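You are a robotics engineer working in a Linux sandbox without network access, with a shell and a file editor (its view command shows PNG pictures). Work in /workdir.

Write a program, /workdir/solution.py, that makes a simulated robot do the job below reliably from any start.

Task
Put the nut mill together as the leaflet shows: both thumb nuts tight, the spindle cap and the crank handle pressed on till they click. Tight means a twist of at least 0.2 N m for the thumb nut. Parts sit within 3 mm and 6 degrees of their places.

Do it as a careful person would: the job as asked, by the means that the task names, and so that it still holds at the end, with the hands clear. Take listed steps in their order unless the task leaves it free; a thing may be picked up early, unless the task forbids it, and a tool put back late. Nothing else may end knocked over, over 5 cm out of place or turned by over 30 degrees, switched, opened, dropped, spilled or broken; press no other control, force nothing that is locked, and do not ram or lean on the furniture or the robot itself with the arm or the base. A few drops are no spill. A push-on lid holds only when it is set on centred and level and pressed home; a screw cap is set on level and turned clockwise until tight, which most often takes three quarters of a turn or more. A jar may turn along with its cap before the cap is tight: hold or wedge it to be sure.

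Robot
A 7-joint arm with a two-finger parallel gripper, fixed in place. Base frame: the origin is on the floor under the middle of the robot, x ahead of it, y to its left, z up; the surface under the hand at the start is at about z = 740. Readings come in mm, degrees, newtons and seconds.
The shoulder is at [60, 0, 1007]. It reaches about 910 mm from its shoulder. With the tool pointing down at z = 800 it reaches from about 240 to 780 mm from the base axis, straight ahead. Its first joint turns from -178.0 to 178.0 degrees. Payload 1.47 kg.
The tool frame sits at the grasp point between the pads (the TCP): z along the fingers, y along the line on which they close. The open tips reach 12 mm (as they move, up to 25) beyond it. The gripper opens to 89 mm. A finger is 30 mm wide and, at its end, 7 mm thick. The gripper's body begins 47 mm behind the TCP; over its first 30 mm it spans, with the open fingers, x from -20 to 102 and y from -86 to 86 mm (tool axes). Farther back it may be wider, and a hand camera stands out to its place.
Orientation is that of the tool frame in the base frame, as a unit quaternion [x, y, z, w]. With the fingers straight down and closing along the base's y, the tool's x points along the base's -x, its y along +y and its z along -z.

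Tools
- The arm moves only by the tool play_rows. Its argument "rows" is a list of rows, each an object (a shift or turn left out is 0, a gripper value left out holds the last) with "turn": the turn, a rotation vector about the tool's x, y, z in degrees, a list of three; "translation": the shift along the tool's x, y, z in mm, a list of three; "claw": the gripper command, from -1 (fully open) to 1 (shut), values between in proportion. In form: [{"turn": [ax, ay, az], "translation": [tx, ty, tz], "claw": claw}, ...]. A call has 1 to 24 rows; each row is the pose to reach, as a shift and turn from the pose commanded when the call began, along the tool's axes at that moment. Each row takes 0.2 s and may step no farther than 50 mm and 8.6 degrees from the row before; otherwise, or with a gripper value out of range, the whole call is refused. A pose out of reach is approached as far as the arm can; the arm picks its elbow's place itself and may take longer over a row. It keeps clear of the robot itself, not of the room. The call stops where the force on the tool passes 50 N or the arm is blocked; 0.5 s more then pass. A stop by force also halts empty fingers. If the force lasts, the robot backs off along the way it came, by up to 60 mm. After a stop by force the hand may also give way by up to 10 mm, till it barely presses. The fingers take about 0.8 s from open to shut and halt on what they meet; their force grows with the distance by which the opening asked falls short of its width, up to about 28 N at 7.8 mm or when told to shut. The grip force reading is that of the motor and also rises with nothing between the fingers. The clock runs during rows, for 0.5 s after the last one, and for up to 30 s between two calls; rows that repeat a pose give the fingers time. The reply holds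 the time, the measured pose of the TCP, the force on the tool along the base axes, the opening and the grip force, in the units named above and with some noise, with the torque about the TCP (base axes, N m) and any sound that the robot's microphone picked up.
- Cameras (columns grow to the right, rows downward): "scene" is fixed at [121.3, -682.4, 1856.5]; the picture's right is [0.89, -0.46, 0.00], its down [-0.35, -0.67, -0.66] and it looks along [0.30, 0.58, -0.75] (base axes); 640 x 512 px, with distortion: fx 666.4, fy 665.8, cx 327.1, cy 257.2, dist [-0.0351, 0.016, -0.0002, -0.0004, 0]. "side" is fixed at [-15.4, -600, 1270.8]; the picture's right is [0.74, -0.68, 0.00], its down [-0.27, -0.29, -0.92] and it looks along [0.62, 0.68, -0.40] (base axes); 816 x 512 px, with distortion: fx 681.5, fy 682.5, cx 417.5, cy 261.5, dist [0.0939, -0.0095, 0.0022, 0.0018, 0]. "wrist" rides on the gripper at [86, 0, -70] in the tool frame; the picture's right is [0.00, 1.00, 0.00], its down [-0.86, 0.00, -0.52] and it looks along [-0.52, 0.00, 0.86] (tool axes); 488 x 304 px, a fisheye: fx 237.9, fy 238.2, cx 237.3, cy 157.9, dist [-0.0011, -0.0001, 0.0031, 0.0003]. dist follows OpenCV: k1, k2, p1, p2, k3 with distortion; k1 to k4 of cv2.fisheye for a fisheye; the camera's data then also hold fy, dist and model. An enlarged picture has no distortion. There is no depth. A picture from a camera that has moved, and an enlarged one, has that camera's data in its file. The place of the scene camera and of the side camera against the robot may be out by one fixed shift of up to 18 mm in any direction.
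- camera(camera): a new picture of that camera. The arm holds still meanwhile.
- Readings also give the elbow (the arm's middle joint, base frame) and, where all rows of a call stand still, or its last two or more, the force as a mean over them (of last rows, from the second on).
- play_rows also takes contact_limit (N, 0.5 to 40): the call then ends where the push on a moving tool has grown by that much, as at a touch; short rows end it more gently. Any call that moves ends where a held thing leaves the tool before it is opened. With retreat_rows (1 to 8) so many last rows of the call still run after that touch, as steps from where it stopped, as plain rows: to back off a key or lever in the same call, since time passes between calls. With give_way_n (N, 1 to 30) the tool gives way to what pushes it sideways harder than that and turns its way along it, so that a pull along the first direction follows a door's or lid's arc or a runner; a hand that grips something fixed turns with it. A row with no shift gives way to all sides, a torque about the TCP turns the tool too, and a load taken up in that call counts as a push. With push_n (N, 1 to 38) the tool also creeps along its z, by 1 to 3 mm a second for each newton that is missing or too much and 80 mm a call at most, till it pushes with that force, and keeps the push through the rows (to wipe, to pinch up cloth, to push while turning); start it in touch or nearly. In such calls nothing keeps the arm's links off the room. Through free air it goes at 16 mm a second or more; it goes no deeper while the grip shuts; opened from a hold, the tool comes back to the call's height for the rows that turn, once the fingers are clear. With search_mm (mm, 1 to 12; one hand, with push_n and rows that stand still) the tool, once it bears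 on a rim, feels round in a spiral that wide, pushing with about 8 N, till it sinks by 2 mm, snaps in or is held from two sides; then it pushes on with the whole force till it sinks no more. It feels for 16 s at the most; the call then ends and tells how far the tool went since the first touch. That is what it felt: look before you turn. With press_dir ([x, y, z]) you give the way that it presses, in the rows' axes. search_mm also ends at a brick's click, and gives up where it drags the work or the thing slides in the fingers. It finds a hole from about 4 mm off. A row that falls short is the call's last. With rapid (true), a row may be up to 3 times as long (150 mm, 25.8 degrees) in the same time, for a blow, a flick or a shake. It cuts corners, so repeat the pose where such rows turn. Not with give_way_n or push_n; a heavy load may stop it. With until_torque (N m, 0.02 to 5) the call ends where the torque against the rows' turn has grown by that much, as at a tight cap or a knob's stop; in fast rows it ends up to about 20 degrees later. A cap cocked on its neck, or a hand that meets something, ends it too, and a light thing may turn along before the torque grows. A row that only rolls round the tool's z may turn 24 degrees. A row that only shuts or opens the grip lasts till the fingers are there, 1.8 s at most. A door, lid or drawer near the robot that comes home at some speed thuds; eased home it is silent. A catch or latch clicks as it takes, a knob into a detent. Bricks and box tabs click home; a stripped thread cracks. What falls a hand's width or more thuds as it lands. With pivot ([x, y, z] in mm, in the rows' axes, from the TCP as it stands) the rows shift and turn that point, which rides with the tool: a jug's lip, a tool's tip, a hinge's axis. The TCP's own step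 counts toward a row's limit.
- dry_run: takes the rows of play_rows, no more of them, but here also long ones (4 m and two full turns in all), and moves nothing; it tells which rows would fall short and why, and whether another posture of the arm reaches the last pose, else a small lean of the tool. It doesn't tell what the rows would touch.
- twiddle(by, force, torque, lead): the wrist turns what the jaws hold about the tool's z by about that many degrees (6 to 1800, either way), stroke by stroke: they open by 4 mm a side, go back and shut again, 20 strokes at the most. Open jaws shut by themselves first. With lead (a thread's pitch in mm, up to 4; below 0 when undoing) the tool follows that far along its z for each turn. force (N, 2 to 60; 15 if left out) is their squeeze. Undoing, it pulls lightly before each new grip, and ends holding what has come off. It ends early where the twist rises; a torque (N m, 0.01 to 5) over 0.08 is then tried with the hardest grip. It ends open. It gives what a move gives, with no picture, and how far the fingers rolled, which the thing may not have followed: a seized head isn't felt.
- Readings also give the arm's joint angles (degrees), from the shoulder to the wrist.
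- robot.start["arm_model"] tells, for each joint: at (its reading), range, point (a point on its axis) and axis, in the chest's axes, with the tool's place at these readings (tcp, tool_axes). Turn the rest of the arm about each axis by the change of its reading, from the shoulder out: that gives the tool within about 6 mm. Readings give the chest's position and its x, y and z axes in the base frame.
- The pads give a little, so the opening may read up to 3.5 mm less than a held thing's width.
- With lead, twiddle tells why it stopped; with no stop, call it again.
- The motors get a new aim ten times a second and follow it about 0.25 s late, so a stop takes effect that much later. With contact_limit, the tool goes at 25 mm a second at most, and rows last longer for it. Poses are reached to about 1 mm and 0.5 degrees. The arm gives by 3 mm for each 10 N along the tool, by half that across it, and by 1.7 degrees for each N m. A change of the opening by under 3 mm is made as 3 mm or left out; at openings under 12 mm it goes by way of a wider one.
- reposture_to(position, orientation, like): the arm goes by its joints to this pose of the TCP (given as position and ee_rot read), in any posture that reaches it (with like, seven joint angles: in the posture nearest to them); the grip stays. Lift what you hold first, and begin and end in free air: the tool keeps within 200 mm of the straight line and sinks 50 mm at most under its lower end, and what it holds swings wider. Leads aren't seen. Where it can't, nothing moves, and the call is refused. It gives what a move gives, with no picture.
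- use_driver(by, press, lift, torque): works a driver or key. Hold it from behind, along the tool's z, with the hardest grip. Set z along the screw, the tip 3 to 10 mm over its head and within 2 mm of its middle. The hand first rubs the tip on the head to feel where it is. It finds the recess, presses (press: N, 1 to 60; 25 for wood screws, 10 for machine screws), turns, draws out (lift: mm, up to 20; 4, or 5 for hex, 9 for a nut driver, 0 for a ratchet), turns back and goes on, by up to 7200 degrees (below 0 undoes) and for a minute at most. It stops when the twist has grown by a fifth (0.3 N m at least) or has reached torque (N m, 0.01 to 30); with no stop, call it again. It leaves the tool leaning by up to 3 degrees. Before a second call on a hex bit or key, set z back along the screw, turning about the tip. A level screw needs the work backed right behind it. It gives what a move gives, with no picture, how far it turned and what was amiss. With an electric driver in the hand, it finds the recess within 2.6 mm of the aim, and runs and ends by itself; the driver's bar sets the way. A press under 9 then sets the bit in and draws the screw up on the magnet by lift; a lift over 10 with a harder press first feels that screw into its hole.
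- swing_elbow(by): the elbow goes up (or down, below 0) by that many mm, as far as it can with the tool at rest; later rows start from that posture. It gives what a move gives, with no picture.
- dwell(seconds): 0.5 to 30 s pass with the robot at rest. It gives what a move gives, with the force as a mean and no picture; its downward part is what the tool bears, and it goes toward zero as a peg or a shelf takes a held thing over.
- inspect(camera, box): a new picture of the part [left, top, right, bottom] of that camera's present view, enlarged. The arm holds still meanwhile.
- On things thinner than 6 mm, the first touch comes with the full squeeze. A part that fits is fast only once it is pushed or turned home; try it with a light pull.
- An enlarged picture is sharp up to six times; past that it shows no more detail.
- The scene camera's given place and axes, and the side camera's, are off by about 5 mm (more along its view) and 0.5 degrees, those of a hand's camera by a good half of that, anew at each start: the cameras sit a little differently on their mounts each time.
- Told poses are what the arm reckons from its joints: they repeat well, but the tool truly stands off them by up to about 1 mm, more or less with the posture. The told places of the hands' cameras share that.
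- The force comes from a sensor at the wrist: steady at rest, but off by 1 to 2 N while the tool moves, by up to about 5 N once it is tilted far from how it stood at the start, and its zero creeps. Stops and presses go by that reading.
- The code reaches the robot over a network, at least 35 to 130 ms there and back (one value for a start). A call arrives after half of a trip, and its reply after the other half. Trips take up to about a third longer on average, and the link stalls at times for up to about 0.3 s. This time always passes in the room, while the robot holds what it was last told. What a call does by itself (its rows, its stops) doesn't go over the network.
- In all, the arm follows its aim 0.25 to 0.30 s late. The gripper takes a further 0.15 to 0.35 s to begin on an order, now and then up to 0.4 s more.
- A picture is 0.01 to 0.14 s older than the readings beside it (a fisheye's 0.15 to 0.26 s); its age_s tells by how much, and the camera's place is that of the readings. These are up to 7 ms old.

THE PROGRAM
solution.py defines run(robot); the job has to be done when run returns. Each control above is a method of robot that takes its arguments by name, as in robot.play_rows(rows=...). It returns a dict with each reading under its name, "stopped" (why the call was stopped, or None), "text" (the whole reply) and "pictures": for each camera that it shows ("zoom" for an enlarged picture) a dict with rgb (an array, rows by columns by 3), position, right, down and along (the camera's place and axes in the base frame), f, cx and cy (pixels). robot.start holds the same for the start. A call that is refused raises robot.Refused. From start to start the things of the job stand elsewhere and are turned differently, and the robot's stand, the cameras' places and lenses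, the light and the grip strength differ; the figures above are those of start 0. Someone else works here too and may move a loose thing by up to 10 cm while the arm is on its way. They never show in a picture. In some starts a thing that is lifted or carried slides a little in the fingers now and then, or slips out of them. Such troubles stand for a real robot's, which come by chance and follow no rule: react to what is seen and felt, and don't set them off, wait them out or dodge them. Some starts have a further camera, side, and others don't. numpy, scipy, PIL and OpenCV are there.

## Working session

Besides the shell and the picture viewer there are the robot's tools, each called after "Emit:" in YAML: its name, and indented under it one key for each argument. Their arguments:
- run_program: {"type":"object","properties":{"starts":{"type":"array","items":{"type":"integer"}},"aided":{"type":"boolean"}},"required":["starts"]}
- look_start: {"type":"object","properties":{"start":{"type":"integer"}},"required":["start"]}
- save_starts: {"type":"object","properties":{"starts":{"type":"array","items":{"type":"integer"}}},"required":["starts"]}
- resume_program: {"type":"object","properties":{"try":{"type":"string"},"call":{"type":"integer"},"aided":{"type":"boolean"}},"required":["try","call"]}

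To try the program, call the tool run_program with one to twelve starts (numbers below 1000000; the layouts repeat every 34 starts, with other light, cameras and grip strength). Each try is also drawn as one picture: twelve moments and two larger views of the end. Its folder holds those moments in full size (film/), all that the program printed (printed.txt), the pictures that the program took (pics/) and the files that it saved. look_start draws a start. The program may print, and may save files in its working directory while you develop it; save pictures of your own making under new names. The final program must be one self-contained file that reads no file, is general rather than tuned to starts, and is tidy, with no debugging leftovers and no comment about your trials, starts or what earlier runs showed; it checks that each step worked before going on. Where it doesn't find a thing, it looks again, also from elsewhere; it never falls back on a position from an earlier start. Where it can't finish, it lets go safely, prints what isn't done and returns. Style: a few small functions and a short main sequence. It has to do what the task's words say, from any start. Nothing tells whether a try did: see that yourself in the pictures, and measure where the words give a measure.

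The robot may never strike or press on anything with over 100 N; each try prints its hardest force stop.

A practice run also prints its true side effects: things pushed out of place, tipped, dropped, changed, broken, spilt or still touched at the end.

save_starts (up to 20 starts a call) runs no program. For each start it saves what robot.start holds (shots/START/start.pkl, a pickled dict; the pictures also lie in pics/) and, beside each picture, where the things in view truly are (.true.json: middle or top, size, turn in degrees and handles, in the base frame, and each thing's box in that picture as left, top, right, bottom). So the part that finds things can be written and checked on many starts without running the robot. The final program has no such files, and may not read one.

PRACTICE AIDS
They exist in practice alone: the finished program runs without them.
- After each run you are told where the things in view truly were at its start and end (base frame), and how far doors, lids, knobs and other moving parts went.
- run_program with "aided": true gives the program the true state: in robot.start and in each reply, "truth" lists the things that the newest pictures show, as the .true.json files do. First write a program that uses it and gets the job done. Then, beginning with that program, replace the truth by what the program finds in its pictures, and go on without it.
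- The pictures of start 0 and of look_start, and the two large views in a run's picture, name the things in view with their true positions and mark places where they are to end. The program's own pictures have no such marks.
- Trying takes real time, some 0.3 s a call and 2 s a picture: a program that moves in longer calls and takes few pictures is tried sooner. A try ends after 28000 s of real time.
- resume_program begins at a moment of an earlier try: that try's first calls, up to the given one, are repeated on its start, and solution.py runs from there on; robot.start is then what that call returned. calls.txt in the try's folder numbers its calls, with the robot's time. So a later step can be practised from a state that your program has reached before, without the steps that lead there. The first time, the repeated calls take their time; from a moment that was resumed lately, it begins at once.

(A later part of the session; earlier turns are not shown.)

Emit:
run_program:
  starts: [216,221,227,228,229,230,231,232,233,234,235,236]

```text
start 216: the program ran to its end; ended at 1246 s after 590 calls; force stops 0; side effects: none; picture: runs/039_start216/film.png
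truly, at the start (base frame, mm): nut mill base middle [564.0, 126.0, 825.0], turned 18.0 degrees; meal cup middle [528.0, 289.0, 764.0], turned -83.0 degrees; mill deck middle [721.0, 353.0, 750.0], turned -93.0 degrees; burr ring middle [583.0, -129.0, 754.0], turned 156.0 degrees; burr spindle middle [781.0, 225.0, 813.0], turned -90.0 degrees; feed auger middle [423.0, 108.0, 756.0], turned -127.0 degrees; copper hopper middle [760.0, -53.0, 766.0], turned -96.0 degrees; spacer sleeve middle [720.0, 171.0, 777.0], turned -86.0 degrees; spacer sleeve middle [765.0, 71.0, 777.0], turned -118.0 degrees; mill bridge middle [711.0, 72.0, 744.0], turned -81.0 degrees; blue thrust collar middle [426.0, 37.0, 746.0], turned -114.0 degrees; red setting ring middle [826.0, -143.0, 745.0], turned -27.0 degrees; mill crank middle [489.0, -80.0, 756.0], turned 132.0 degrees; thumb nut middle [445.0, 159.0, 747.0], turned 70.0 degrees; thumb nut middle [714.0, 259.0, 747.0], turned 152.0 degrees; spindle cap middle [625.0, 6.0, 749.0], turned 44.0 degrees
truly, at the end (base frame, mm): nut mill base middle [564.0, 126.0, 825.0], turned 18.0 degrees; meal cup middle [567.0, 116.0, 776.0], turned 18.0 degrees; mill deck middle [564.0, 126.0, 816.0], turned -162.0 degrees; burr ring middle [564.0, 126.0, 826.0], turned -171.0 degrees; burr spindle middle [563.0, 126.0, 874.0], turned -84.0 degrees; feed auger middle [563.0, 126.0, 857.0], turned -170.0 degrees; copper hopper middle [563.0, 126.0, 853.0], turned -79.0 degrees; spacer sleeve middle [516.0, 111.0, 849.0], turned -82.0 degrees; spacer sleeve middle [611.0, 142.0, 849.0], turned -160.0 degrees; mill bridge middle [563.0, 126.0, 890.0], turned 18.0 degrees; blue thrust collar middle [564.0, 126.0, 900.0], turned -81.0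 degrees; red setting ring middle [564.0, 126.0, 912.0], turned 6.0 degrees; mill crank middle [595.0, 137.0, 932.0], turned 18.0 degrees; thumb nut middle [516.0, 111.0, 901.0], turned -121.0 degrees; thumb nut middle [611.0, 142.0, 901.0], turned 141.0 degrees; spindle cap middle [564.0, 127.0, 943.0], turned 85.0 degrees
the cup has moved; looking again
DONE

start 221: the program ran to its end; ended at 1215 s after 564 calls; force stops 0; side effects: none; picture: runs/039_start221/film.png
truly, at the start (base frame, mm): nut mill base middle [608.0, 89.0, 825.0], turned -6.0 degrees; meal cup middle [495.0, 234.0, 764.0], turned 81.0 degrees; mill deck middle [783.0, 302.0, 750.0], turned -95.0 degrees; burr ring middle [361.0, -31.0, 754.0], turned 3.0 degrees; burr spindle middle [740.0, 196.0, 813.0], turned -108.0 degrees; feed auger middle [631.0, -53.0, 756.0], turned -102.0 degrees; copper hopper middle [718.0, -132.0, 766.0], turned -106.0 degrees; spacer sleeve middle [824.0, 71.0, 777.0], turned -92.0 degrees; spacer sleeve middle [831.0, -85.0, 777.0], turned -89.0 degrees; mill bridge middle [747.0, 11.0, 744.0], turned -70.0 degrees; blue thrust collar middle [677.0, -32.0, 746.0], turned 71.0 degrees; red setting ring middle [479.0, -109.0, 745.0], turned -83.0 degrees; mill crank middle [470.0, 0.0, 756.0], turned -118.0 degrees; thumb nut middle [573.0, -37.0, 747.0], turned -62.0 degrees; thumb nut middle [599.0, 245.0, 747.0], turned 20.0 degrees; spindle cap middle [600.0, -169.0, 749.0], turned -26.0 degrees
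truly, at the end (base frame, mm): nut mill base middle [608.0, 89.0, 825.0], turned -6.0 degrees; meal cup middle [608.0, 78.0, 776.0], turned -6.0 degrees; mill deck middle [607.0, 89.0, 816.0], turned -6.0 degrees; burr ring middle [607.0, 89.0, 826.0], turned 13.0 degrees; burr spindle middle [608.0, 89.0, 874.0], turned -122.0 degrees; feed auger middle [607.0, 89.0, 857.0], turned -113.0 degrees; copper hopper middle [607.0, 90.0, 853.0], turned -82.0 degrees; spacer sleeve middle [658.0, 84.0, 849.0], turned -98.0 degrees; spacer sleeve middle [558.0, 94.0, 849.0], turned -80.0 degrees; mill bridge middle [608.0, 90.0, 890.0], turned -6.0 degrees; blue thrust collar middle [608.0, 90.0, 900.0], turned 125.0 degrees; red setting ring middle [608.0, 89.0, 912.0], turned -59.0 degrees; mill crank middle [641.0, 87.0, 932.0], turned -5.0 degrees; thumb nut middle [658.0, 84.0, 901.0], turned -18.0 degrees; thumb nut middle [558.0, 94.0, 901.0], turned -60.0 degrees; spindle cap middle [608.0, 89.0, 943.0], turned -9.0 degrees
DONE

start 227: the program ran to its end; ended at 1433 s after 737 calls; force stops 0; side effects: none; picture: runs/039_start227/film.png
truly, at the start (base frame, mm): nut mill base middle [415.0, 104.0, 825.0], turned -57.0 degrees; meal cup middle [572.0, 278.0, 764.0], turned -81.0 degrees; mill deck middle [706.0, 259.0, 750.0], turned -92.0 degrees; burr ring middle [608.0, -7.0, 754.0], turned 84.0 degrees; burr spindle middle [771.0, 85.0, 813.0], turned -80.0 degrees; feed auger middle [750.0, -202.0, 756.0], turned -24.0 degrees; copper hopper middle [661.0, -174.0, 766.0], turned -93.0 degrees; spacer sleeve middle [771.0, -29.0, 777.0], turned -74.0 degrees; spacer sleeve middle [791.0, 13.0, 777.0], turned -115.0 degrees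; mill bridge middle [672.0, -28.0, 744.0], turned -89.0 degrees; blue thrust collar middle [552.0, -100.0, 746.0], turned 118.0 degrees; red setting ring middle [470.0, -203.0, 745.0], turned 165.0 degrees; mill crank middle [384.0, -81.0, 756.0], turned -70.0 degrees; thumb nut middle [571.0, 175.0, 747.0], turned -121.0 degrees; thumb nut middle [596.0, 108.0, 747.0], turned 41.0 degrees; spindle cap middle [690.0, -252.0, 749.0], turned 66.0 degrees
truly, at the end (base frame, mm): nut mill base middle [415.0, 104.0, 825.0], turned -57.0 degrees; meal cup middle [405.0, 98.0, 776.0], turned -57.0 degrees; mill deck middle [415.0, 104.0, 816.0], turned -57.0 degrees; burr ring middle [415.0, 104.0, 826.0], turned 72.0 degrees; burr spindle middle [416.0, 104.0, 874.0], turned -61.0 degrees; feed auger middle [415.0, 105.0, 857.0], turned -10.0 degrees; copper hopper middle [415.0, 105.0, 853.0], turned -91.0 degrees; spacer sleeve middle [387.0, 146.0, 849.0], turned -161.0 degrees; spacer sleeve middle [443.0, 63.0, 849.0], turned 174.0 degrees; mill bridge middle [415.0, 105.0, 890.0], turned -56.0 degrees; blue thrust collar middle [416.0, 104.0, 900.0], turned 137.0 degrees; red setting ring middle [416.0, 104.0, 911.0], turned 154.0 degrees; mill crank middle [434.0, 76.0, 932.0], turned -57.0 degrees; thumb nut middle [387.0, 145.0, 901.0], turned 136.0 degrees; thumb nut middle [442.0, 62.0, 901.0], turned -59.0 degrees; spindle cap middle [690.0, -252.0, 749.0], turned 66.0 degrees
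the cap is not at its place; looking again
the cap has moved; looking again
the cap is not at its place; looking again
the cap has moved; looking again
the cap has moved; looking again
the cap is not at its place; looking again
something is in the way of the cap; looking again
the cap is not at its place; looking again
the cap is not at its place; looking again
the cap has moved; looking again
the cap has moved; looking again
the cap is not at its place; looking again
FAILED the cap could not be fitted

start 228: the program ran to its end; ended at 1174 s after 544 calls; force stops 0; side effects: none; picture: runs/039_start228/film.png
truly, at the start (base frame, mm): nut mill base middle [563.0, 148.0, 825.0], turned -93.0 degrees; meal cup middle [494.0, 309.0, 764.0], turned -87.0 degrees; mill deck middle [718.0, 293.0, 750.0], turned -90.0 degrees; burr ring middle [581.0, -118.0, 754.0], turned 78.0 degrees; burr spindle middle [753.0, 180.0, 813.0], turned -84.0 degrees; feed auger middle [637.0, -87.0, 756.0], turned -15.0 degrees; copper hopper middle [788.0, -100.0, 766.0], turned -84.0 degrees; spacer sleeve middle [701.0, 138.0, 777.0], turned -98.0 degrees; spacer sleeve middle [775.0, -8.0, 777.0], turned -87.0 degrees; mill bridge middle [704.0, 40.0, 744.0], turned -117.0 degrees; blue thrust collar middle [418.0, 25.0, 746.0], turned -64.0 degrees; red setting ring middle [453.0, -59.0, 745.0], turned -24.0 degrees; mill crank middle [575.0, -220.0, 756.0], turned 111.0 degrees; thumb nut middle [576.0, -37.0, 747.0], turned 126.0 degrees; thumb nut middle [481.0, 45.0, 747.0], turned 72.0 degrees; spindle cap middle [576.0, 13.0, 749.0], turned -145.0 degrees
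truly, at the end (base frame, mm): nut mill base middle [563.0, 148.0, 825.0], turned -93.0 degrees; meal cup middle [552.0, 148.0, 776.0], turned -93.0 degrees; mill deck middle [563.0, 148.0, 816.0], turned -93.0 degrees; burr ring middle [563.0, 148.0, 826.0], turned 135.0 degrees; burr spindle middle [564.0, 147.0, 874.0], turned -94.0 degrees; feed auger middle [564.0, 148.0, 857.0], turned 21.0 degrees; copper hopper middle [563.0, 147.0, 853.0], turned -41.0 degrees; spacer sleeve middle [566.0, 198.0, 849.0], turned -56.0 degrees; spacer sleeve middle [560.0, 97.0, 849.0], turned -30.0 degrees; mill bridge middle [563.0, 147.0, 890.0], turned -93.0 degrees; blue thrust collar middle [564.0, 147.0, 900.0], turned 22.0 degrees; red setting ring middle [564.0, 147.0, 912.0], turned 29.0 degrees; mill crank middle [562.0, 114.0, 932.0], turned -95.0 degrees; thumb nut middle [560.0, 98.0, 901.0], turned -100.0 degrees; thumb nut middle [566.0, 198.0, 901.0], turned -122.0 degrees; spindle cap middle [565.0, 147.0, 943.0], turned -94.0 degrees
DONE

start 229: the program ran to its end; ended at 1144 s after 543 calls; force stops 0; side effects: none; picture: runs/039_start229/film.png
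truly, at the start (base frame, mm): nut mill base middle [524.0, 103.0, 825.0], turned -92.0 degrees; meal cup middle [360.0, 313.0, 764.0], turned -84.0 degrees; mill deck middle [609.0, 277.0, 750.0], turned -103.0 degrees; burr ring middle [374.0, -25.0, 754.0], turned -158.0 degrees; burr spindle middle [717.0, 258.0, 813.0], turned -73.0 degrees; feed auger middle [436.0, -33.0, 756.0], turned 122.0 degrees; copper hopper middle [652.0, -166.0, 766.0], turned 175.0 degrees; spacer sleeve middle [730.0, 123.0, 777.0], turned -66.0 degrees; spacer sleeve middle [702.0, -25.0, 777.0], turned -61.0 degrees; mill bridge middle [644.0, 52.0, 744.0], turned -104.0 degrees; blue thrust collar middle [668.0, -71.0, 746.0], turned 137.0 degrees; red setting ring middle [558.0, -135.0, 745.0], turned -48.0 degrees; mill crank middle [561.0, -49.0, 756.0], turned -88.0 degrees; thumb nut middle [475.0, 204.0, 747.0], turned 6.0 degrees; thumb nut middle [365.0, 82.0, 747.0], turned 136.0 degrees; spindle cap middle [477.0, -169.0, 749.0], turned -33.0 degrees
truly, at the end (base frame, mm): nut mill base middle [524.0, 103.0, 825.0], turned -92.0 degrees; meal cup middle [513.0, 102.0, 776.0], turned -92.0 degrees; mill deck middle [524.0, 102.0, 816.0], turned -93.0 degrees; burr ring middle [524.0, 102.0, 826.0], turned -116.0 degrees; burr spindle middle [525.0, 102.0, 874.0], turned -94.0 degrees; feed auger middle [525.0, 103.0, 857.0], turned 133.0 degrees; copper hopper middle [524.0, 101.0, 853.0], turned -126.0 degrees; spacer sleeve middle [522.0, 52.0, 849.0], turned -69.0 degrees; spacer sleeve middle [527.0, 152.0, 849.0], turned 12.0 degrees; mill bridge middle [524.0, 102.0, 890.0], turned 87.0 degrees; blue thrust collar middle [525.0, 102.0, 900.0], turned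 -141.0 degrees; red setting ring middle [525.0, 101.0, 912.0], turned 97.0 degrees; mill crank middle [523.0, 69.0, 932.0], turned -94.0 degrees; thumb nut middle [522.0, 53.0, 901.0], turned -38.0 degrees; thumb nut middle [526.0, 152.0, 901.0], turned 132.0 degrees; spindle cap middle [525.0, 102.0, 943.0], turned -9.0 degrees
DONE

start 230: the program ran to its end; ended at 1217 s after 551 calls; force stops 0; side effects: none; picture: runs/039_start230/film.png
truly, at the start (base frame, mm): nut mill base middle [655.0, -18.0, 825.0], turned 3.0 degrees; meal cup middle [569.0, 202.0, 764.0], turned 173.0 degrees; mill deck middle [735.0, 197.0, 750.0], turned 2.0 degrees; burr ring middle [505.0, 84.0, 754.0], turned -78.0 degrees; burr spindle middle [761.0, 82.0, 813.0], turned -93.0 degrees; feed auger middle [520.0, -7.0, 756.0], turned -54.0 degrees; copper hopper middle [824.0, -237.0, 766.0], turned -166.0 degrees; spacer sleeve middle [838.0, 44.0, 777.0], turned -92.0 degrees; spacer sleeve middle [699.0, -116.0, 777.0], turned -119.0 degrees; mill bridge middle [770.0, -83.0, 744.0], turned -81.0 degrees; blue thrust collar middle [484.0, -276.0, 746.0], turned 132.0 degrees; red setting ring middle [567.0, -132.0, 745.0], turned 81.0 degrees; mill crank middle [642.0, -190.0, 756.0], turned -75.0 degrees; thumb nut middle [526.0, -75.0, 747.0], turned 1.0 degrees; thumb nut middle [675.0, 92.0, 747.0], turned 12.0 degrees; spindle cap middle [667.0, -286.0, 749.0], turned 120.0 degrees
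truly, at the end (base frame, mm): nut mill base middle [655.0, -18.0, 825.0], turned 3.0 degrees; meal cup middle [656.0, -29.0, 776.0], turned 3.0 degrees; mill deck middle [655.0, -18.0, 816.0], turned 3.0 degrees; burr ring middle [654.0, -18.0, 826.0], turned -90.0 degrees; burr spindle middle [655.0, -18.0, 874.0], turned -88.0 degrees; feed auger middle [654.0, -18.0, 857.0], turned -82.0 degrees; copper hopper middle [654.0, -18.0, 853.0], turned -148.0 degrees; spacer sleeve middle [704.0, -16.0, 849.0], turned -161.0 degrees; spacer sleeve middle [605.0, -21.0, 849.0], turned -38.0 degrees; mill bridge middle [655.0, -18.0, 890.0], turned 3.0 degrees; blue thrust collar middle [655.0, -18.0, 900.0], turned 165.0 degrees; red setting ring middle [656.0, -18.0, 912.0], turned 69.0 degrees; mill crank middle [689.0, -17.0, 932.0], turned 2.0 degrees; thumb nut middle [705.0, -16.0, 901.0], turned 14.0 degrees; thumb nut middle [605.0, -20.0, 901.0], turned -89.0 degrees; spindle cap middle [655.0, -18.0, 943.0], turned 144.0 degrees
DONE

start 231: the program ran to its end; ended at 1252 s after 594 calls; force stops 0; side effects: none; picture: runs/039_start231/film.png
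truly, at the start (base frame, mm): nut mill base middle [541.0, 56.0, 825.0], turned -90.0 degrees; meal cup middle [447.0, 248.0, 764.0], turned -95.0 degrees; mill deck middle [668.0, 238.0, 750.0], turned 171.0 degrees; burr ring middle [343.0, -58.0, 754.0], turned 152.0 degrees; burr spindle middle [713.0, 88.0, 813.0], turned -86.0 degrees; feed auger middle [459.0, -135.0, 756.0], turned -137.0 degrees; copper hopper middle [704.0, -214.0, 766.0], turned -73.0 degrees; spacer sleeve middle [660.0, -16.0, 777.0], turned -74.0 degrees; spacer sleeve middle [637.0, 47.0, 777.0], turned -93.0 degrees; mill bridge middle [563.0, -198.0, 744.0], turned 38.0 degrees; blue thrust collar middle [373.0, 20.0, 746.0], turned -83.0 degrees; red setting ring middle [288.0, -155.0, 745.0], turned 143.0 degrees; mill crank middle [401.0, 117.0, 756.0], turned -77.0 degrees; thumb nut middle [543.0, 192.0, 747.0], turned -53.0 degrees; thumb nut middle [426.0, 27.0, 747.0], turned 90.0 degrees; spindle cap middle [578.0, -119.0, 749.0], turned 7.0 degrees
truly, at the end (base frame, mm): nut mill base middle [541.0, 56.0, 825.0], turned -90.0 degrees; meal cup middle [530.0, 55.0, 776.0], turned -90.0 degrees; mill deck middle [541.0, 57.0, 816.0], turned 91.0 degrees; burr ring middle [541.0, 56.0, 826.0], turned -146.0 degrees; burr spindle middle [542.0, 56.0, 874.0], turned -91.0 degrees; feed auger middle [541.0, 56.0, 857.0], turned -128.0 degrees; copper hopper middle [541.0, 56.0, 853.0], turned -11.0 degrees; spacer sleeve middle [541.0, 105.0, 849.0], turned -29.0 degrees; spacer sleeve middle [542.0, 6.0, 849.0], turned -32.0 degrees; mill bridge middle [542.0, 55.0, 890.0], turned 91.0 degrees; blue thrust collar middle [542.0, 56.0, 900.0], turned -55.0 degrees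; red setting ring middle [542.0, 55.0, 912.0], turned -146.0 degrees; mill crank middle [542.0, 23.0, 932.0], turned -92.0 degrees; thumb nut middle [541.0, 106.0, 901.0], turned -82.0 degrees; thumb nut middle [541.0, 6.0, 901.0], turned -54.0 degrees; spindle cap middle [543.0, 55.0, 943.0], turned 31.0 degrees
the red ring has moved; looking again
the part has slipped out of the fingers; looking again
DONE

start 232: the program ran to its end; ended at 1296 s after 646 calls; force stops 0; side effects: none; picture: runs/039_start232/film.png
truly, at the start (base frame, mm): nut mill base middle [564.0, 175.0, 825.0], turned -96.0 degrees; meal cup middle [514.0, 330.0, 764.0], turned -74.0 degrees; mill deck middle [728.0, 345.0, 750.0], turned -81.0 degrees; burr ring middle [757.0, 142.0, 754.0], turned -110.0 degrees; burr spindle middle [769.0, 234.0, 813.0], turned -90.0 degrees; feed auger middle [491.0, 21.0, 756.0], turned -90.0 degrees; copper hopper middle [724.0, -87.0, 766.0], turned -24.0 degrees; spacer sleeve middle [787.0, 80.0, 777.0], turned -86.0 degrees; spacer sleeve middle [764.0, 7.0, 777.0], turned -79.0 degrees; mill bridge middle [686.0, 156.0, 744.0], turned 80.0 degrees; blue thrust collar middle [540.0, -131.0, 746.0], turned 81.0 degrees; red setting ring middle [438.0, -20.0, 745.0], turned -39.0 degrees; mill crank middle [396.0, 59.0, 756.0], turned -27.0 degrees; thumb nut middle [644.0, 25.0, 747.0], turned -25.0 degrees; thumb nut middle [431.0, 190.0, 747.0], turned 156.0 degrees; spindle cap middle [568.0, -18.0, 749.0], turned -55.0 degrees
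truly, at the end (base frame, mm): nut mill base middle [564.0, 175.0, 825.0], turned -96.0 degrees; meal cup middle [553.0, 177.0, 776.0], turned -96.0 degrees; mill deck middle [564.0, 174.0, 816.0], turned -96.0 degrees; burr ring middle [564.0, 175.0, 826.0], turned -22.0 degrees; burr spindle middle [564.0, 175.0, 874.0], turned -96.0 degrees; feed auger middle [564.0, 174.0, 857.0], turned -80.0 degrees; copper hopper middle [563.0, 175.0, 853.0], turned 30.0 degrees; spacer sleeve middle [560.0, 125.0, 849.0], turned -62.0 degrees; spacer sleeve middle [569.0, 225.0, 849.0], turned 20.0 degrees; mill bridge middle [564.0, 174.0, 890.0], turned 84.0 degrees; blue thrust collar middle [564.0, 175.0, 900.0], turned -180.0 degrees; red setting ring middle [564.0, 174.0, 912.0], turned 60.0 degrees; mill crank middle [561.0, 142.0, 932.0], turned -96.0 degrees; thumb nut middle [559.0, 126.0, 901.0], turned 21.0 degrees; thumb nut middle [569.0, 225.0, 901.0], turned 164.0 degrees; spindle cap middle [564.0, 174.0, 943.0], turned -30.0 degrees
the part has slipped out of the fingers; looking again
the hopper has moved; looking again
the part has slipped out of the fingers; looking again
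DONE

start 233: the program ran to its end; ended at 1174 s after 565 calls; force stops 0; side effects: none; picture: runs/039_start233/film.png
truly, at the start (base frame, mm): nut mill base middle [604.0, 93.0, 825.0], turned -91.0 degrees; meal cup middle [565.0, 260.0, 764.0], turned -90.0 degrees; mill deck middle [704.0, 261.0, 750.0], turned -167.0 degrees; burr ring middle [364.0, -32.0, 754.0], turned -49.0 degrees; burr spindle middle [768.0, 141.0, 813.0], turned -77.0 degrees; feed auger middle [475.0, -70.0, 756.0], turned 139.0 degrees; copper hopper middle [738.0, -208.0, 766.0], turned 106.0 degrees; spacer sleeve middle [642.0, -12.0, 777.0], turned -72.0 degrees; spacer sleeve middle [770.0, -1.0, 777.0], turned -78.0 degrees; mill bridge middle [712.0, 31.0, 744.0], turned -92.0 degrees; blue thrust collar middle [580.0, -158.0, 746.0], turned -91.0 degrees; red setting ring middle [520.0, -160.0, 745.0], turned -97.0 degrees; mill crank middle [686.0, -91.0, 756.0], turned 166.0 degrees; thumb nut middle [466.0, 229.0, 747.0], turned 20.0 degrees; thumb nut middle [418.0, 123.0, 747.0], turned -126.0 degrees; spindle cap middle [660.0, -169.0, 749.0], turned 137.0 degrees
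truly, at the end (base frame, mm): nut mill base middle [604.0, 93.0, 825.0], turned -91.0 degrees; meal cup middle [593.0, 94.0, 776.0], turned -91.0 degrees; mill deck middle [604.0, 93.0, 816.0], turned -91.0 degrees; burr ring middle [604.0, 93.0, 826.0], turned -7.0 degrees; burr spindle middle [604.0, 93.0, 874.0], turned -90.0 degrees; feed auger middle [604.0, 93.0, 857.0], turned 172.0 degrees; copper hopper middle [603.0, 93.0, 853.0], turned 166.0 degrees; spacer sleeve middle [603.0, 42.0, 849.0], turned 1.0 degrees; spacer sleeve middle [605.0, 142.0, 849.0], turned 26.0 degrees; mill bridge middle [604.0, 93.0, 890.0], turned -91.0 degrees; blue thrust collar middle [604.0, 93.0, 900.0], turned 13.0 degrees; red setting ring middle [605.0, 93.0, 912.0], turned -23.0 degrees; mill crank middle [604.0, 60.0, 932.0], turned -91.0 degrees; thumb nut middle [605.0, 143.0, 901.0], turned 47.0 degrees; thumb nut middle [604.0, 43.0, 901.0], turned -94.0 degrees; spindle cap middle [605.0, 93.0, 943.0], turned 169.0 degrees
the burr ring has moved; looking again
DONE

start 234: the program ran to its end; ended at 1149 s after 541 calls; force stops 0; side effects: none; picture: runs/039_start234/film.png
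truly, at the start (base frame, mm): nut mill base middle [594.0, 138.0, 825.0], turned -95.0 degrees; meal cup middle [422.0, 239.0, 764.0], turned -152.0 degrees; mill deck middle [715.0, 295.0, 750.0], turned -81.0 degrees; burr ring middle [444.0, -15.0, 754.0], turned 153.0 degrees; burr spindle middle [776.0, 131.0, 813.0], turned -87.0 degrees; feed auger middle [446.0, 144.0, 756.0], turned 177.0 degrees; copper hopper middle [615.0, -170.0, 766.0], turned -179.0 degrees; spacer sleeve middle [697.0, -33.0, 777.0], turned -75.0 degrees; spacer sleeve middle [765.0, -77.0, 777.0], turned -89.0 degrees; mill bridge middle [709.0, 102.0, 744.0], turned -89.0 degrees; blue thrust collar middle [475.0, -82.0, 746.0], turned -73.0 degrees; red setting ring middle [705.0, -177.0, 745.0], turned -25.0 degrees; mill crank middle [639.0, -40.0, 756.0], turned -66.0 degrees; thumb nut middle [615.0, 296.0, 747.0], turned -24.0 degrees; thumb nut middle [531.0, 333.0, 747.0], turned -83.0 degrees; spindle cap middle [398.0, 76.0, 749.0], turned -135.0 degrees
truly, at the end (base frame, mm): nut mill base middle [594.0, 138.0, 825.0], turned -96.0 degrees; meal cup middle [583.0, 139.0, 776.0], turned -95.0 degrees; mill deck middle [593.0, 137.0, 816.0], turned -95.0 degrees; burr ring middle [594.0, 138.0, 826.0], turned -151.0 degrees; burr spindle middle [594.0, 138.0, 874.0], turned -97.0 degrees; feed auger middle [593.0, 138.0, 857.0], turned 167.0 degrees; copper hopper middle [593.0, 138.0, 853.0], turned -125.0 degrees; spacer sleeve middle [598.0, 188.0, 849.0], turned -20.0 degrees; spacer sleeve middle [589.0, 88.0, 849.0], turned 11.0 degrees; mill bridge middle [593.0, 138.0, 890.0], turned -95.0 degrees; blue thrust collar middle [593.0, 138.0, 900.0], turned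 27.0 degrees; red setting ring middle [594.0, 137.0, 912.0], turned 41.0 degrees; mill crank middle [590.0, 105.0, 932.0], turned -97.0 degrees; thumb nut middle [589.0, 88.0, 901.0], turned -14.0 degrees; thumb nut middle [598.0, 188.0, 901.0], turned -59.0 degrees; spindle cap middle [594.0, 138.0, 943.0], turned -129.0 degrees
DONE

start 235: the program ran to its end; ended at 1258 s after 623 calls; force stops 0; side effects: none; picture: runs/039_start235/film.png
truly, at the start (base frame, mm): nut mill base middle [700.0, 92.0, 825.0], turned -135.0 degrees; meal cup middle [812.0, 211.0, 764.0], turned 141.0 degrees; mill deck middle [918.0, 135.0, 750.0], turned -137.0 degrees; burr ring middle [644.0, 236.0, 754.0], turned 129.0 degrees; burr spindle middle [881.0, 13.0, 813.0], turned -143.0 degrees; feed auger middle [553.0, -115.0, 756.0], turned 60.0 degrees; copper hopper middle [697.0, -205.0, 766.0], turned -153.0 degrees; spacer sleeve middle [777.0, 41.0, 777.0], turned -139.0 degrees; spacer sleeve middle [750.0, -148.0, 777.0], turned -132.0 degrees; mill bridge middle [738.0, -47.0, 744.0], turned -138.0 degrees; blue thrust collar middle [509.0, -148.0, 746.0], turned 160.0 degrees; red setting ring middle [499.0, -33.0, 745.0], turned -176.0 degrees; mill crank middle [481.0, 99.0, 756.0], turned -49.0 degrees; thumb nut middle [677.0, -31.0, 747.0], turned -168.0 degrees; thumb nut middle [552.0, 54.0, 747.0], turned -46.0 degrees; spindle cap middle [384.0, 103.0, 749.0], turned 82.0 degrees
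truly, at the end (base frame, mm): nut mill base middle [659.0, 83.0, 825.0], turned -136.0 degrees; meal cup middle [652.0, 91.0, 776.0], turned -136.0 degrees; mill deck middle [659.0, 82.0, 816.0], turned -136.0 degrees; burr ring middle [659.0, 82.0, 826.0], turned 83.0 degrees; burr spindle middle [659.0, 82.0, 874.0], turned -137.0 degrees; feed auger middle [659.0, 83.0, 857.0], turned 36.0 degrees; copper hopper middle [658.0, 83.0, 853.0], turned 175.0 degrees; spacer sleeve middle [695.0, 117.0, 849.0], turned -95.0 degrees; spacer sleeve middle [623.0, 47.0, 849.0], turned -147.0 degrees; mill bridge middle [658.0, 82.0, 890.0], turned -136.0 degrees; blue thrust collar middle [659.0, 82.0, 900.0], turned -140.0 degrees; red setting ring middle [659.0, 82.0, 912.0], turned -164.0 degrees; mill crank middle [635.0, 59.0, 932.0], turned -137.0 degrees; thumb nut middle [695.0, 117.0, 901.0], turned -90.0 degrees; thumb nut middle [623.0, 48.0, 901.0], turned 129.0 degrees; spindle cap middle [659.0, 82.0, 943.0], turned 74.0 degrees
DONE

start 236: the program ran to its end; ended at 1160 s after 544 calls; force stops 0; side effects: none; picture: runs/039_start236/film.png
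truly, at the start (base frame, mm): nut mill base middle [502.0, 18.0, 825.0], turned -83.0 degrees; meal cup middle [442.0, 204.0, 764.0], turned -88.0 degrees; mill deck middle [680.0, 208.0, 750.0], turned -99.0 degrees; burr ring middle [303.0, 80.0, 754.0], turned 82.0 degrees; burr spindle middle [689.0, 93.0, 813.0], turned -97.0 degrees; feed auger middle [484.0, -145.0, 756.0], turned 46.0 degrees; copper hopper middle [644.0, -250.0, 766.0], turned -112.0 degrees; spacer sleeve middle [638.0, -157.0, 777.0], turned -83.0 degrees; spacer sleeve middle [704.0, -137.0, 777.0], turned -104.0 degrees; mill bridge middle [675.0, -26.0, 744.0], turned -81.0 degrees; blue thrust collar middle [487.0, -292.0, 746.0], turned -158.0 degrees; red setting ring middle [526.0, -233.0, 745.0], turned 96.0 degrees; mill crank middle [403.0, -236.0, 756.0], turned 64.0 degrees; thumb nut middle [588.0, -147.0, 747.0], turned -126.0 degrees; thumb nut middle [344.0, -118.0, 747.0], turned 8.0 degrees; spindle cap middle [456.0, -101.0, 749.0], turned 164.0 degrees
truly, at the end (base frame, mm): nut mill base middle [502.0, 18.0, 825.0], turned -83.0 degrees; meal cup middle [491.0, 17.0, 776.0], turned -83.0 degrees; mill deck middle [502.0, 18.0, 816.0], turned -83.0 degrees; burr ring middle [502.0, 18.0, 826.0], turned 29.0 degrees; burr spindle middle [503.0, 18.0, 874.0], turned -115.0 degrees; feed auger middle [503.0, 18.0, 857.0], turned 89.0 degrees; copper hopper middle [502.0, 18.0, 853.0], turned -136.0 degrees; spacer sleeve middle [508.0, -32.0, 849.0], turned -136.0 degrees; spacer sleeve middle [495.0, 67.0, 849.0], turned -21.0 degrees; mill bridge middle [502.0, 19.0, 890.0], turned -83.0 degrees; blue thrust collar middle [503.0, 18.0, 900.0], turned 147.0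 degrees; red setting ring middle [503.0, 18.0, 912.0], turned 70.0 degrees; mill crank middle [506.0, -15.0, 932.0], turned -85.0 degrees; thumb nut middle [496.0, 68.0, 901.0], turned -44.0 degrees; thumb nut middle [508.0, -31.0, 901.0], turned -88.0 degrees; spindle cap middle [503.0, 18.0, 943.0], turned -108.0 degrees
DONE
```

```bash
cd /workdir; ls runs/039_start227 | head -50; grep -n "cap" runs/039_start227/log.txt | head -60
```

```text
calls.txt
film
film.png
finds.pkl
log.txt
meas.pkl
o064_cup.png
o066_cup.png
o070_cup.png
o074_cup.png
o075_base.png
o077_base.png
o078_cup.png
o092_cup.png
o096_base.png
o099_deck.png
o101_deck.png
o105_deck.png
o109_deck.png
o110_base.png
o112_base.png
o113_deck.png
o123_deck.png
o128_burr_ring.png
o130_burr_ring.png
o134_burr_ring.png
o138_burr_ring.png
o139_base.png
o141_base.png
o142_burr_ring.png
o152_burr_ring.png
o155_spindle.png
o157_spindle.png
o161_spindle.png
o165_spindle.png
o166_base.png
o168_base.png
o169_spindle.png
o179_spindle.png
o182_auger.png
o184_auger.png
o188_auger.png
o192_auger.png
o193_base.png
o195_base.png
o196_spindle_tip.png
o197_auger.png
o207_auger.png
o210_sleeve.png
o212_sleeve.png
21:[60] find cap | 0.39 0.00 [613. 472.] up | 0.37 0.03 [610. 532.] up | 0.36 0.21 [531. 656.] up | 0.36 0.24 [703. 658.] up
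374:[474] plan cap 5.77 [ 37.61 773.24 769.32   7.39   8.  ] [ 14.07 428.4  963.32   4.42   8.  ]
375:[476]    see cap 0.36 0.45 d [2.13 2.2  0.31] turn [-0. -0. -0.] 
376:[476]    see cap 0.34 0.33 d [-1.17  8.1  -0.16] turn [-0. -0. -0.] 
377:[476] MISHAP the cap is not at its place False hand at [-195.59  336.78  285.1 ]
378:[490] find cap | 0.45 0.01 [613. 471.] up | 0.45 0.08 [607. 419.] 35 | 0.44 0.00 [612. 356.] 94 | 0.44 0.00 [613. 473.] -175
379:[494] find cap | 0.52 0.00 [556. 354.] 86 | 0.34 0.04 [557. 359.] up | 0.31 0.00 [612. 357.] 96 | 0.30 0.20 [600. 367.] 30
380:[494] regrip cap 3.44 [ 32.3  657.3  769.41  53.7    5.  ] [ 24.86 669.56 769.41 -88.86   5.  ]
381:[496]    see cap 0.44 0.40 d [2.96 0.84 0.27] turn [-4.3  0.  -0. ] 
382:[496]    see cap 0.42 0.38 d [3.07 1.01 0.28] turn [-1.56  0.   -0.  ] 
383:[498]    see cap 0.28 0.43 d [ 2.31 -0.59  0.2 ] turn [-1.05  0.   -0.  ] 
384:[498] MISHAP the cap has moved False hand at [-130.93  255.63   71.9 ]
386:[513] find cap | 0.48 0.01 [610. 418.] 173 | 0.46 0.00 [610. 363.] 173 | 0.45 0.00 [611. 471.] up | 0.44 0.00 [610. 363.] 176
387:[517] find cap | 0.38 0.00 [610. 418.] 44 | 0.36 0.00 [605. 360.] 24 | 0.34 0.15 [607. 415.] 30 | 0.33 0.00 [602. 362.] 18
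388:[517] regrip cap 3.19 [ 30.81 702.01 769.41  -6.81   5.  ] [ 24.88 669.66 769.41 -90.88   5.  ]
389:[519]    see cap 0.20 0.37 d [ 3.73 -2.34  0.33] turn [ 3.41 -0.   -0.  ] 
390:[519]    see cap 0.22 0.38 d [ 7.12 -1.6   0.64] turn [-1.7 -0.   0. ] 
391:[519] MISHAP the cap is not at its place False hand at [-109.53  297.23  284.9 ]
392:[533] find cap | 0.51 0.00 [611. 470.] up | 0.50 0.00 [611. 418.] up | 0.49 0.00 [550. 362.] 41 | 0.48 0.02 [611. 418.] -173
393:[537] find cap | 0.52 0.00 [600. 368.] 21 | 0.37 0.00 [556. 359.] -175 | 0.32 0.04 [548. 363.] 42 | 0.28 0.00 [554. 417.] up
394:[537] regrip cap 4.52 [  31.64  705.71  769.43 -100.64    5.  ] [ 24.65 668.38 769.43  56.35   5.  ]
395:[539]    see cap 0.41 0.54 d [-3.64  1.45 -0.33] turn [ 1.54 -0.   -0.  ] 
396:[539]    see cap 0.57 0.50 d [-3.47  0.58 -0.31] turn [-6.44 -0.    0.  ] 
397:[541]    see cap 0.26 0.44 d [-1.4  -5.06 -0.14] turn [ 5.82 -0.   -0.  ] 
398:[541] MISHAP the cap has moved False hand at [-124.32  300.78   71.6 ]
399:[556] find cap | 0.52 0.00 [612. 471.] up | 0.50 0.00 [611. 418.] -178 | 0.50 0.00 [611. 418.] 173 | 0.49 0.00 [611. 418.] up
400:[560] find cap | 0.42 0.11 [600. 368.] 23 | 0.35 0.00 [554. 361.] 177 | 0.31 0.00 [554. 362.] 169 | 0.31 0.00 [554. 418.] up
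401:[560] regrip cap 4.11 [ 31.4  704.74 769.43  81.6    5.  ] [ 24.62 668.   769.43  -1.62   5.  ]
402:[562]    see cap 0.47 0.37 d [ 0.66 -0.19  0.06] turn [-2.05 -0.    0.  ] 
403:[562]    see cap 0.50 0.41 d [ 0.54 -0.58  0.05] turn [-1.07 -0.    0.  ] 
404:[564]    see cap 0.29 0.38 d [0.62 0.43 0.05] turn [-4.92  0.    0.  ] 
405:[564] MISHAP the cap has moved False hand at [-117.02  299.67   72.3 ]
406:[579] find cap | 0.51 0.00 [611. 471.] up | 0.51 0.00 [611. 418.] up | 0.49 0.02 [611. 418.] 171 | 0.47 0.00 [550. 362.] 41
407:[583] find cap | 0.45 0.03 [601. 364.] 21 | 0.35 0.00 [555. 362.] 176 | 0.34 0.00 [555. 362.] 172 | 0.32 0.04 [548. 364.] 42
408:[583] regrip cap 9.00 [ 30.69 703.31 771.09 -99.69 -25.  ] [ 25.23 672.97 771.09  55.77 -25.  ]
409:[585]    see cap 0.28 0.43 d [-3.54 -0.06  1.64] turn [5.65 0.   0.  ] 
410:[585]    see cap 0.30 0.53 d [-8.14  0.92  3.77] turn [ 0.74  0.   -0.  ] 
411:[585] MISHAP the cap is not at its place False hand at [-107.61  297.4   284.6 ]
412:[599] find cap | 0.52 0.00 [612. 471.] up | 0.49 0.01 [611. 419.] up | 0.48 0.00 [611. 418.] 171 | 0.48 0.00 [551. 362.] 45
413:[603] find cap | 0.42 0.07 [600. 368.] 24 | 0.41 0.06 [604. 361.] 24 | 0.36 0.00 [556. 360.] -179 | 0.33 0.00 [555. 362.] 172
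414:[603] regrip cap 9.11 [ 30.23 704.27 771.07  83.77  35.  ] [  25.33  673.5   771.07 -121.33   35.  ]
415:[605]    see cap 0.47 0.44 d [ 2.32 -0.21  1.61] turn [-5.77  0.   -0.  ] 
416:[605]    see cap 0.50 0.43 d [ 3.5  -0.51  2.43] turn [-5.62  0.    0.  ] 
417:[607]    see cap 0.42 0.39 d [2.96 0.31 2.07] turn [-1.53 -0.   -0.  ] 
420:[612] MISHAP something is in the way of the cap False hand at [-108.78  304.53   52.7 ]
421:[627] find cap | 0.52 0.00 [611. 471.] up | 0.50 0.01 [610. 418.] 173 | 0.49 0.00 [611. 418.] up | 0.47 0.00 [610. 418.] -178
422:[631] find cap | 0.50 0.02 [555. 417.] up | 0.48 0.00 [612. 470.] up | 0.42 0.02 [612. 419.] 174 | 0.41 0.00 [607. 416.] 24
423:[631] plan cap 3.76 [ 36.92 694.2  767.48  -6.92   0.  ] [ 14.07 428.5  961.48   4.42   0.  ]
424:[633]    see cap 0.35 0.37 d [-0.51  1.46  0.  ] turn [0. 0. 0.] 
425:[633]    see cap 0.34 0.38 d [-0.59  1.28  0.  ] turn [-0.  0.  0.] 
426:[633] MISHAP the cap is not at its place False hand at [-184.44  290.2   284.4 ]
427:[647] find cap | 0.51 0.00 [610. 356.] 89 | 0.47 0.00 [611. 470.] up | 0.46 0.00 [608. 356.] 89 | 0.45 0.02 [550. 361.] 40
428:[651] find cap | 0.39 0.00 [556. 359.] up | 0.37 0.00 [614. 361.] -174 | 0.33 0.00 [611. 356.] 91 | 0.31 0.00 [612. 360.] up
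429:[651] plan cap 3.74 [ 32.83 662.25 767.48  -2.83   0.  ] [ 14.07 428.5  961.48   4.42   0.  ]
430:[653]    see cap 0.36 0.40 d [ 1.68 -2.14 -0.04] turn [-0. -0.  0.] 
431:[653]    see cap 0.37 0.40 d [ 1.64 -2.22 -0.04] turn [-0. -0. -0.] 
432:[653] MISHAP the cap is not at its place False hand at [-135.11  259.84  284.8 ]
434:[667] find cap | 0.50 0.00 [610. 417.] 173 | 0.45 0.00 [610. 417.] up | 0.45 0.02 [610. 417.] -176 | 0.45 0.00 [609. 361.] 173
435:[671] find cap | 0.48 0.00 [611. 470.] up | 0.43 0.00 [608. 416.] 24 | 0.42 0.01 [612. 418.] 173 | 0.39 0.01 [610. 417.] 44
436:[671] plan cap 5.85 [ 37.6  771.07 769.32 -22.6    8.  ] [ 14.07 428.4  963.32   4.42   8.  ]
```

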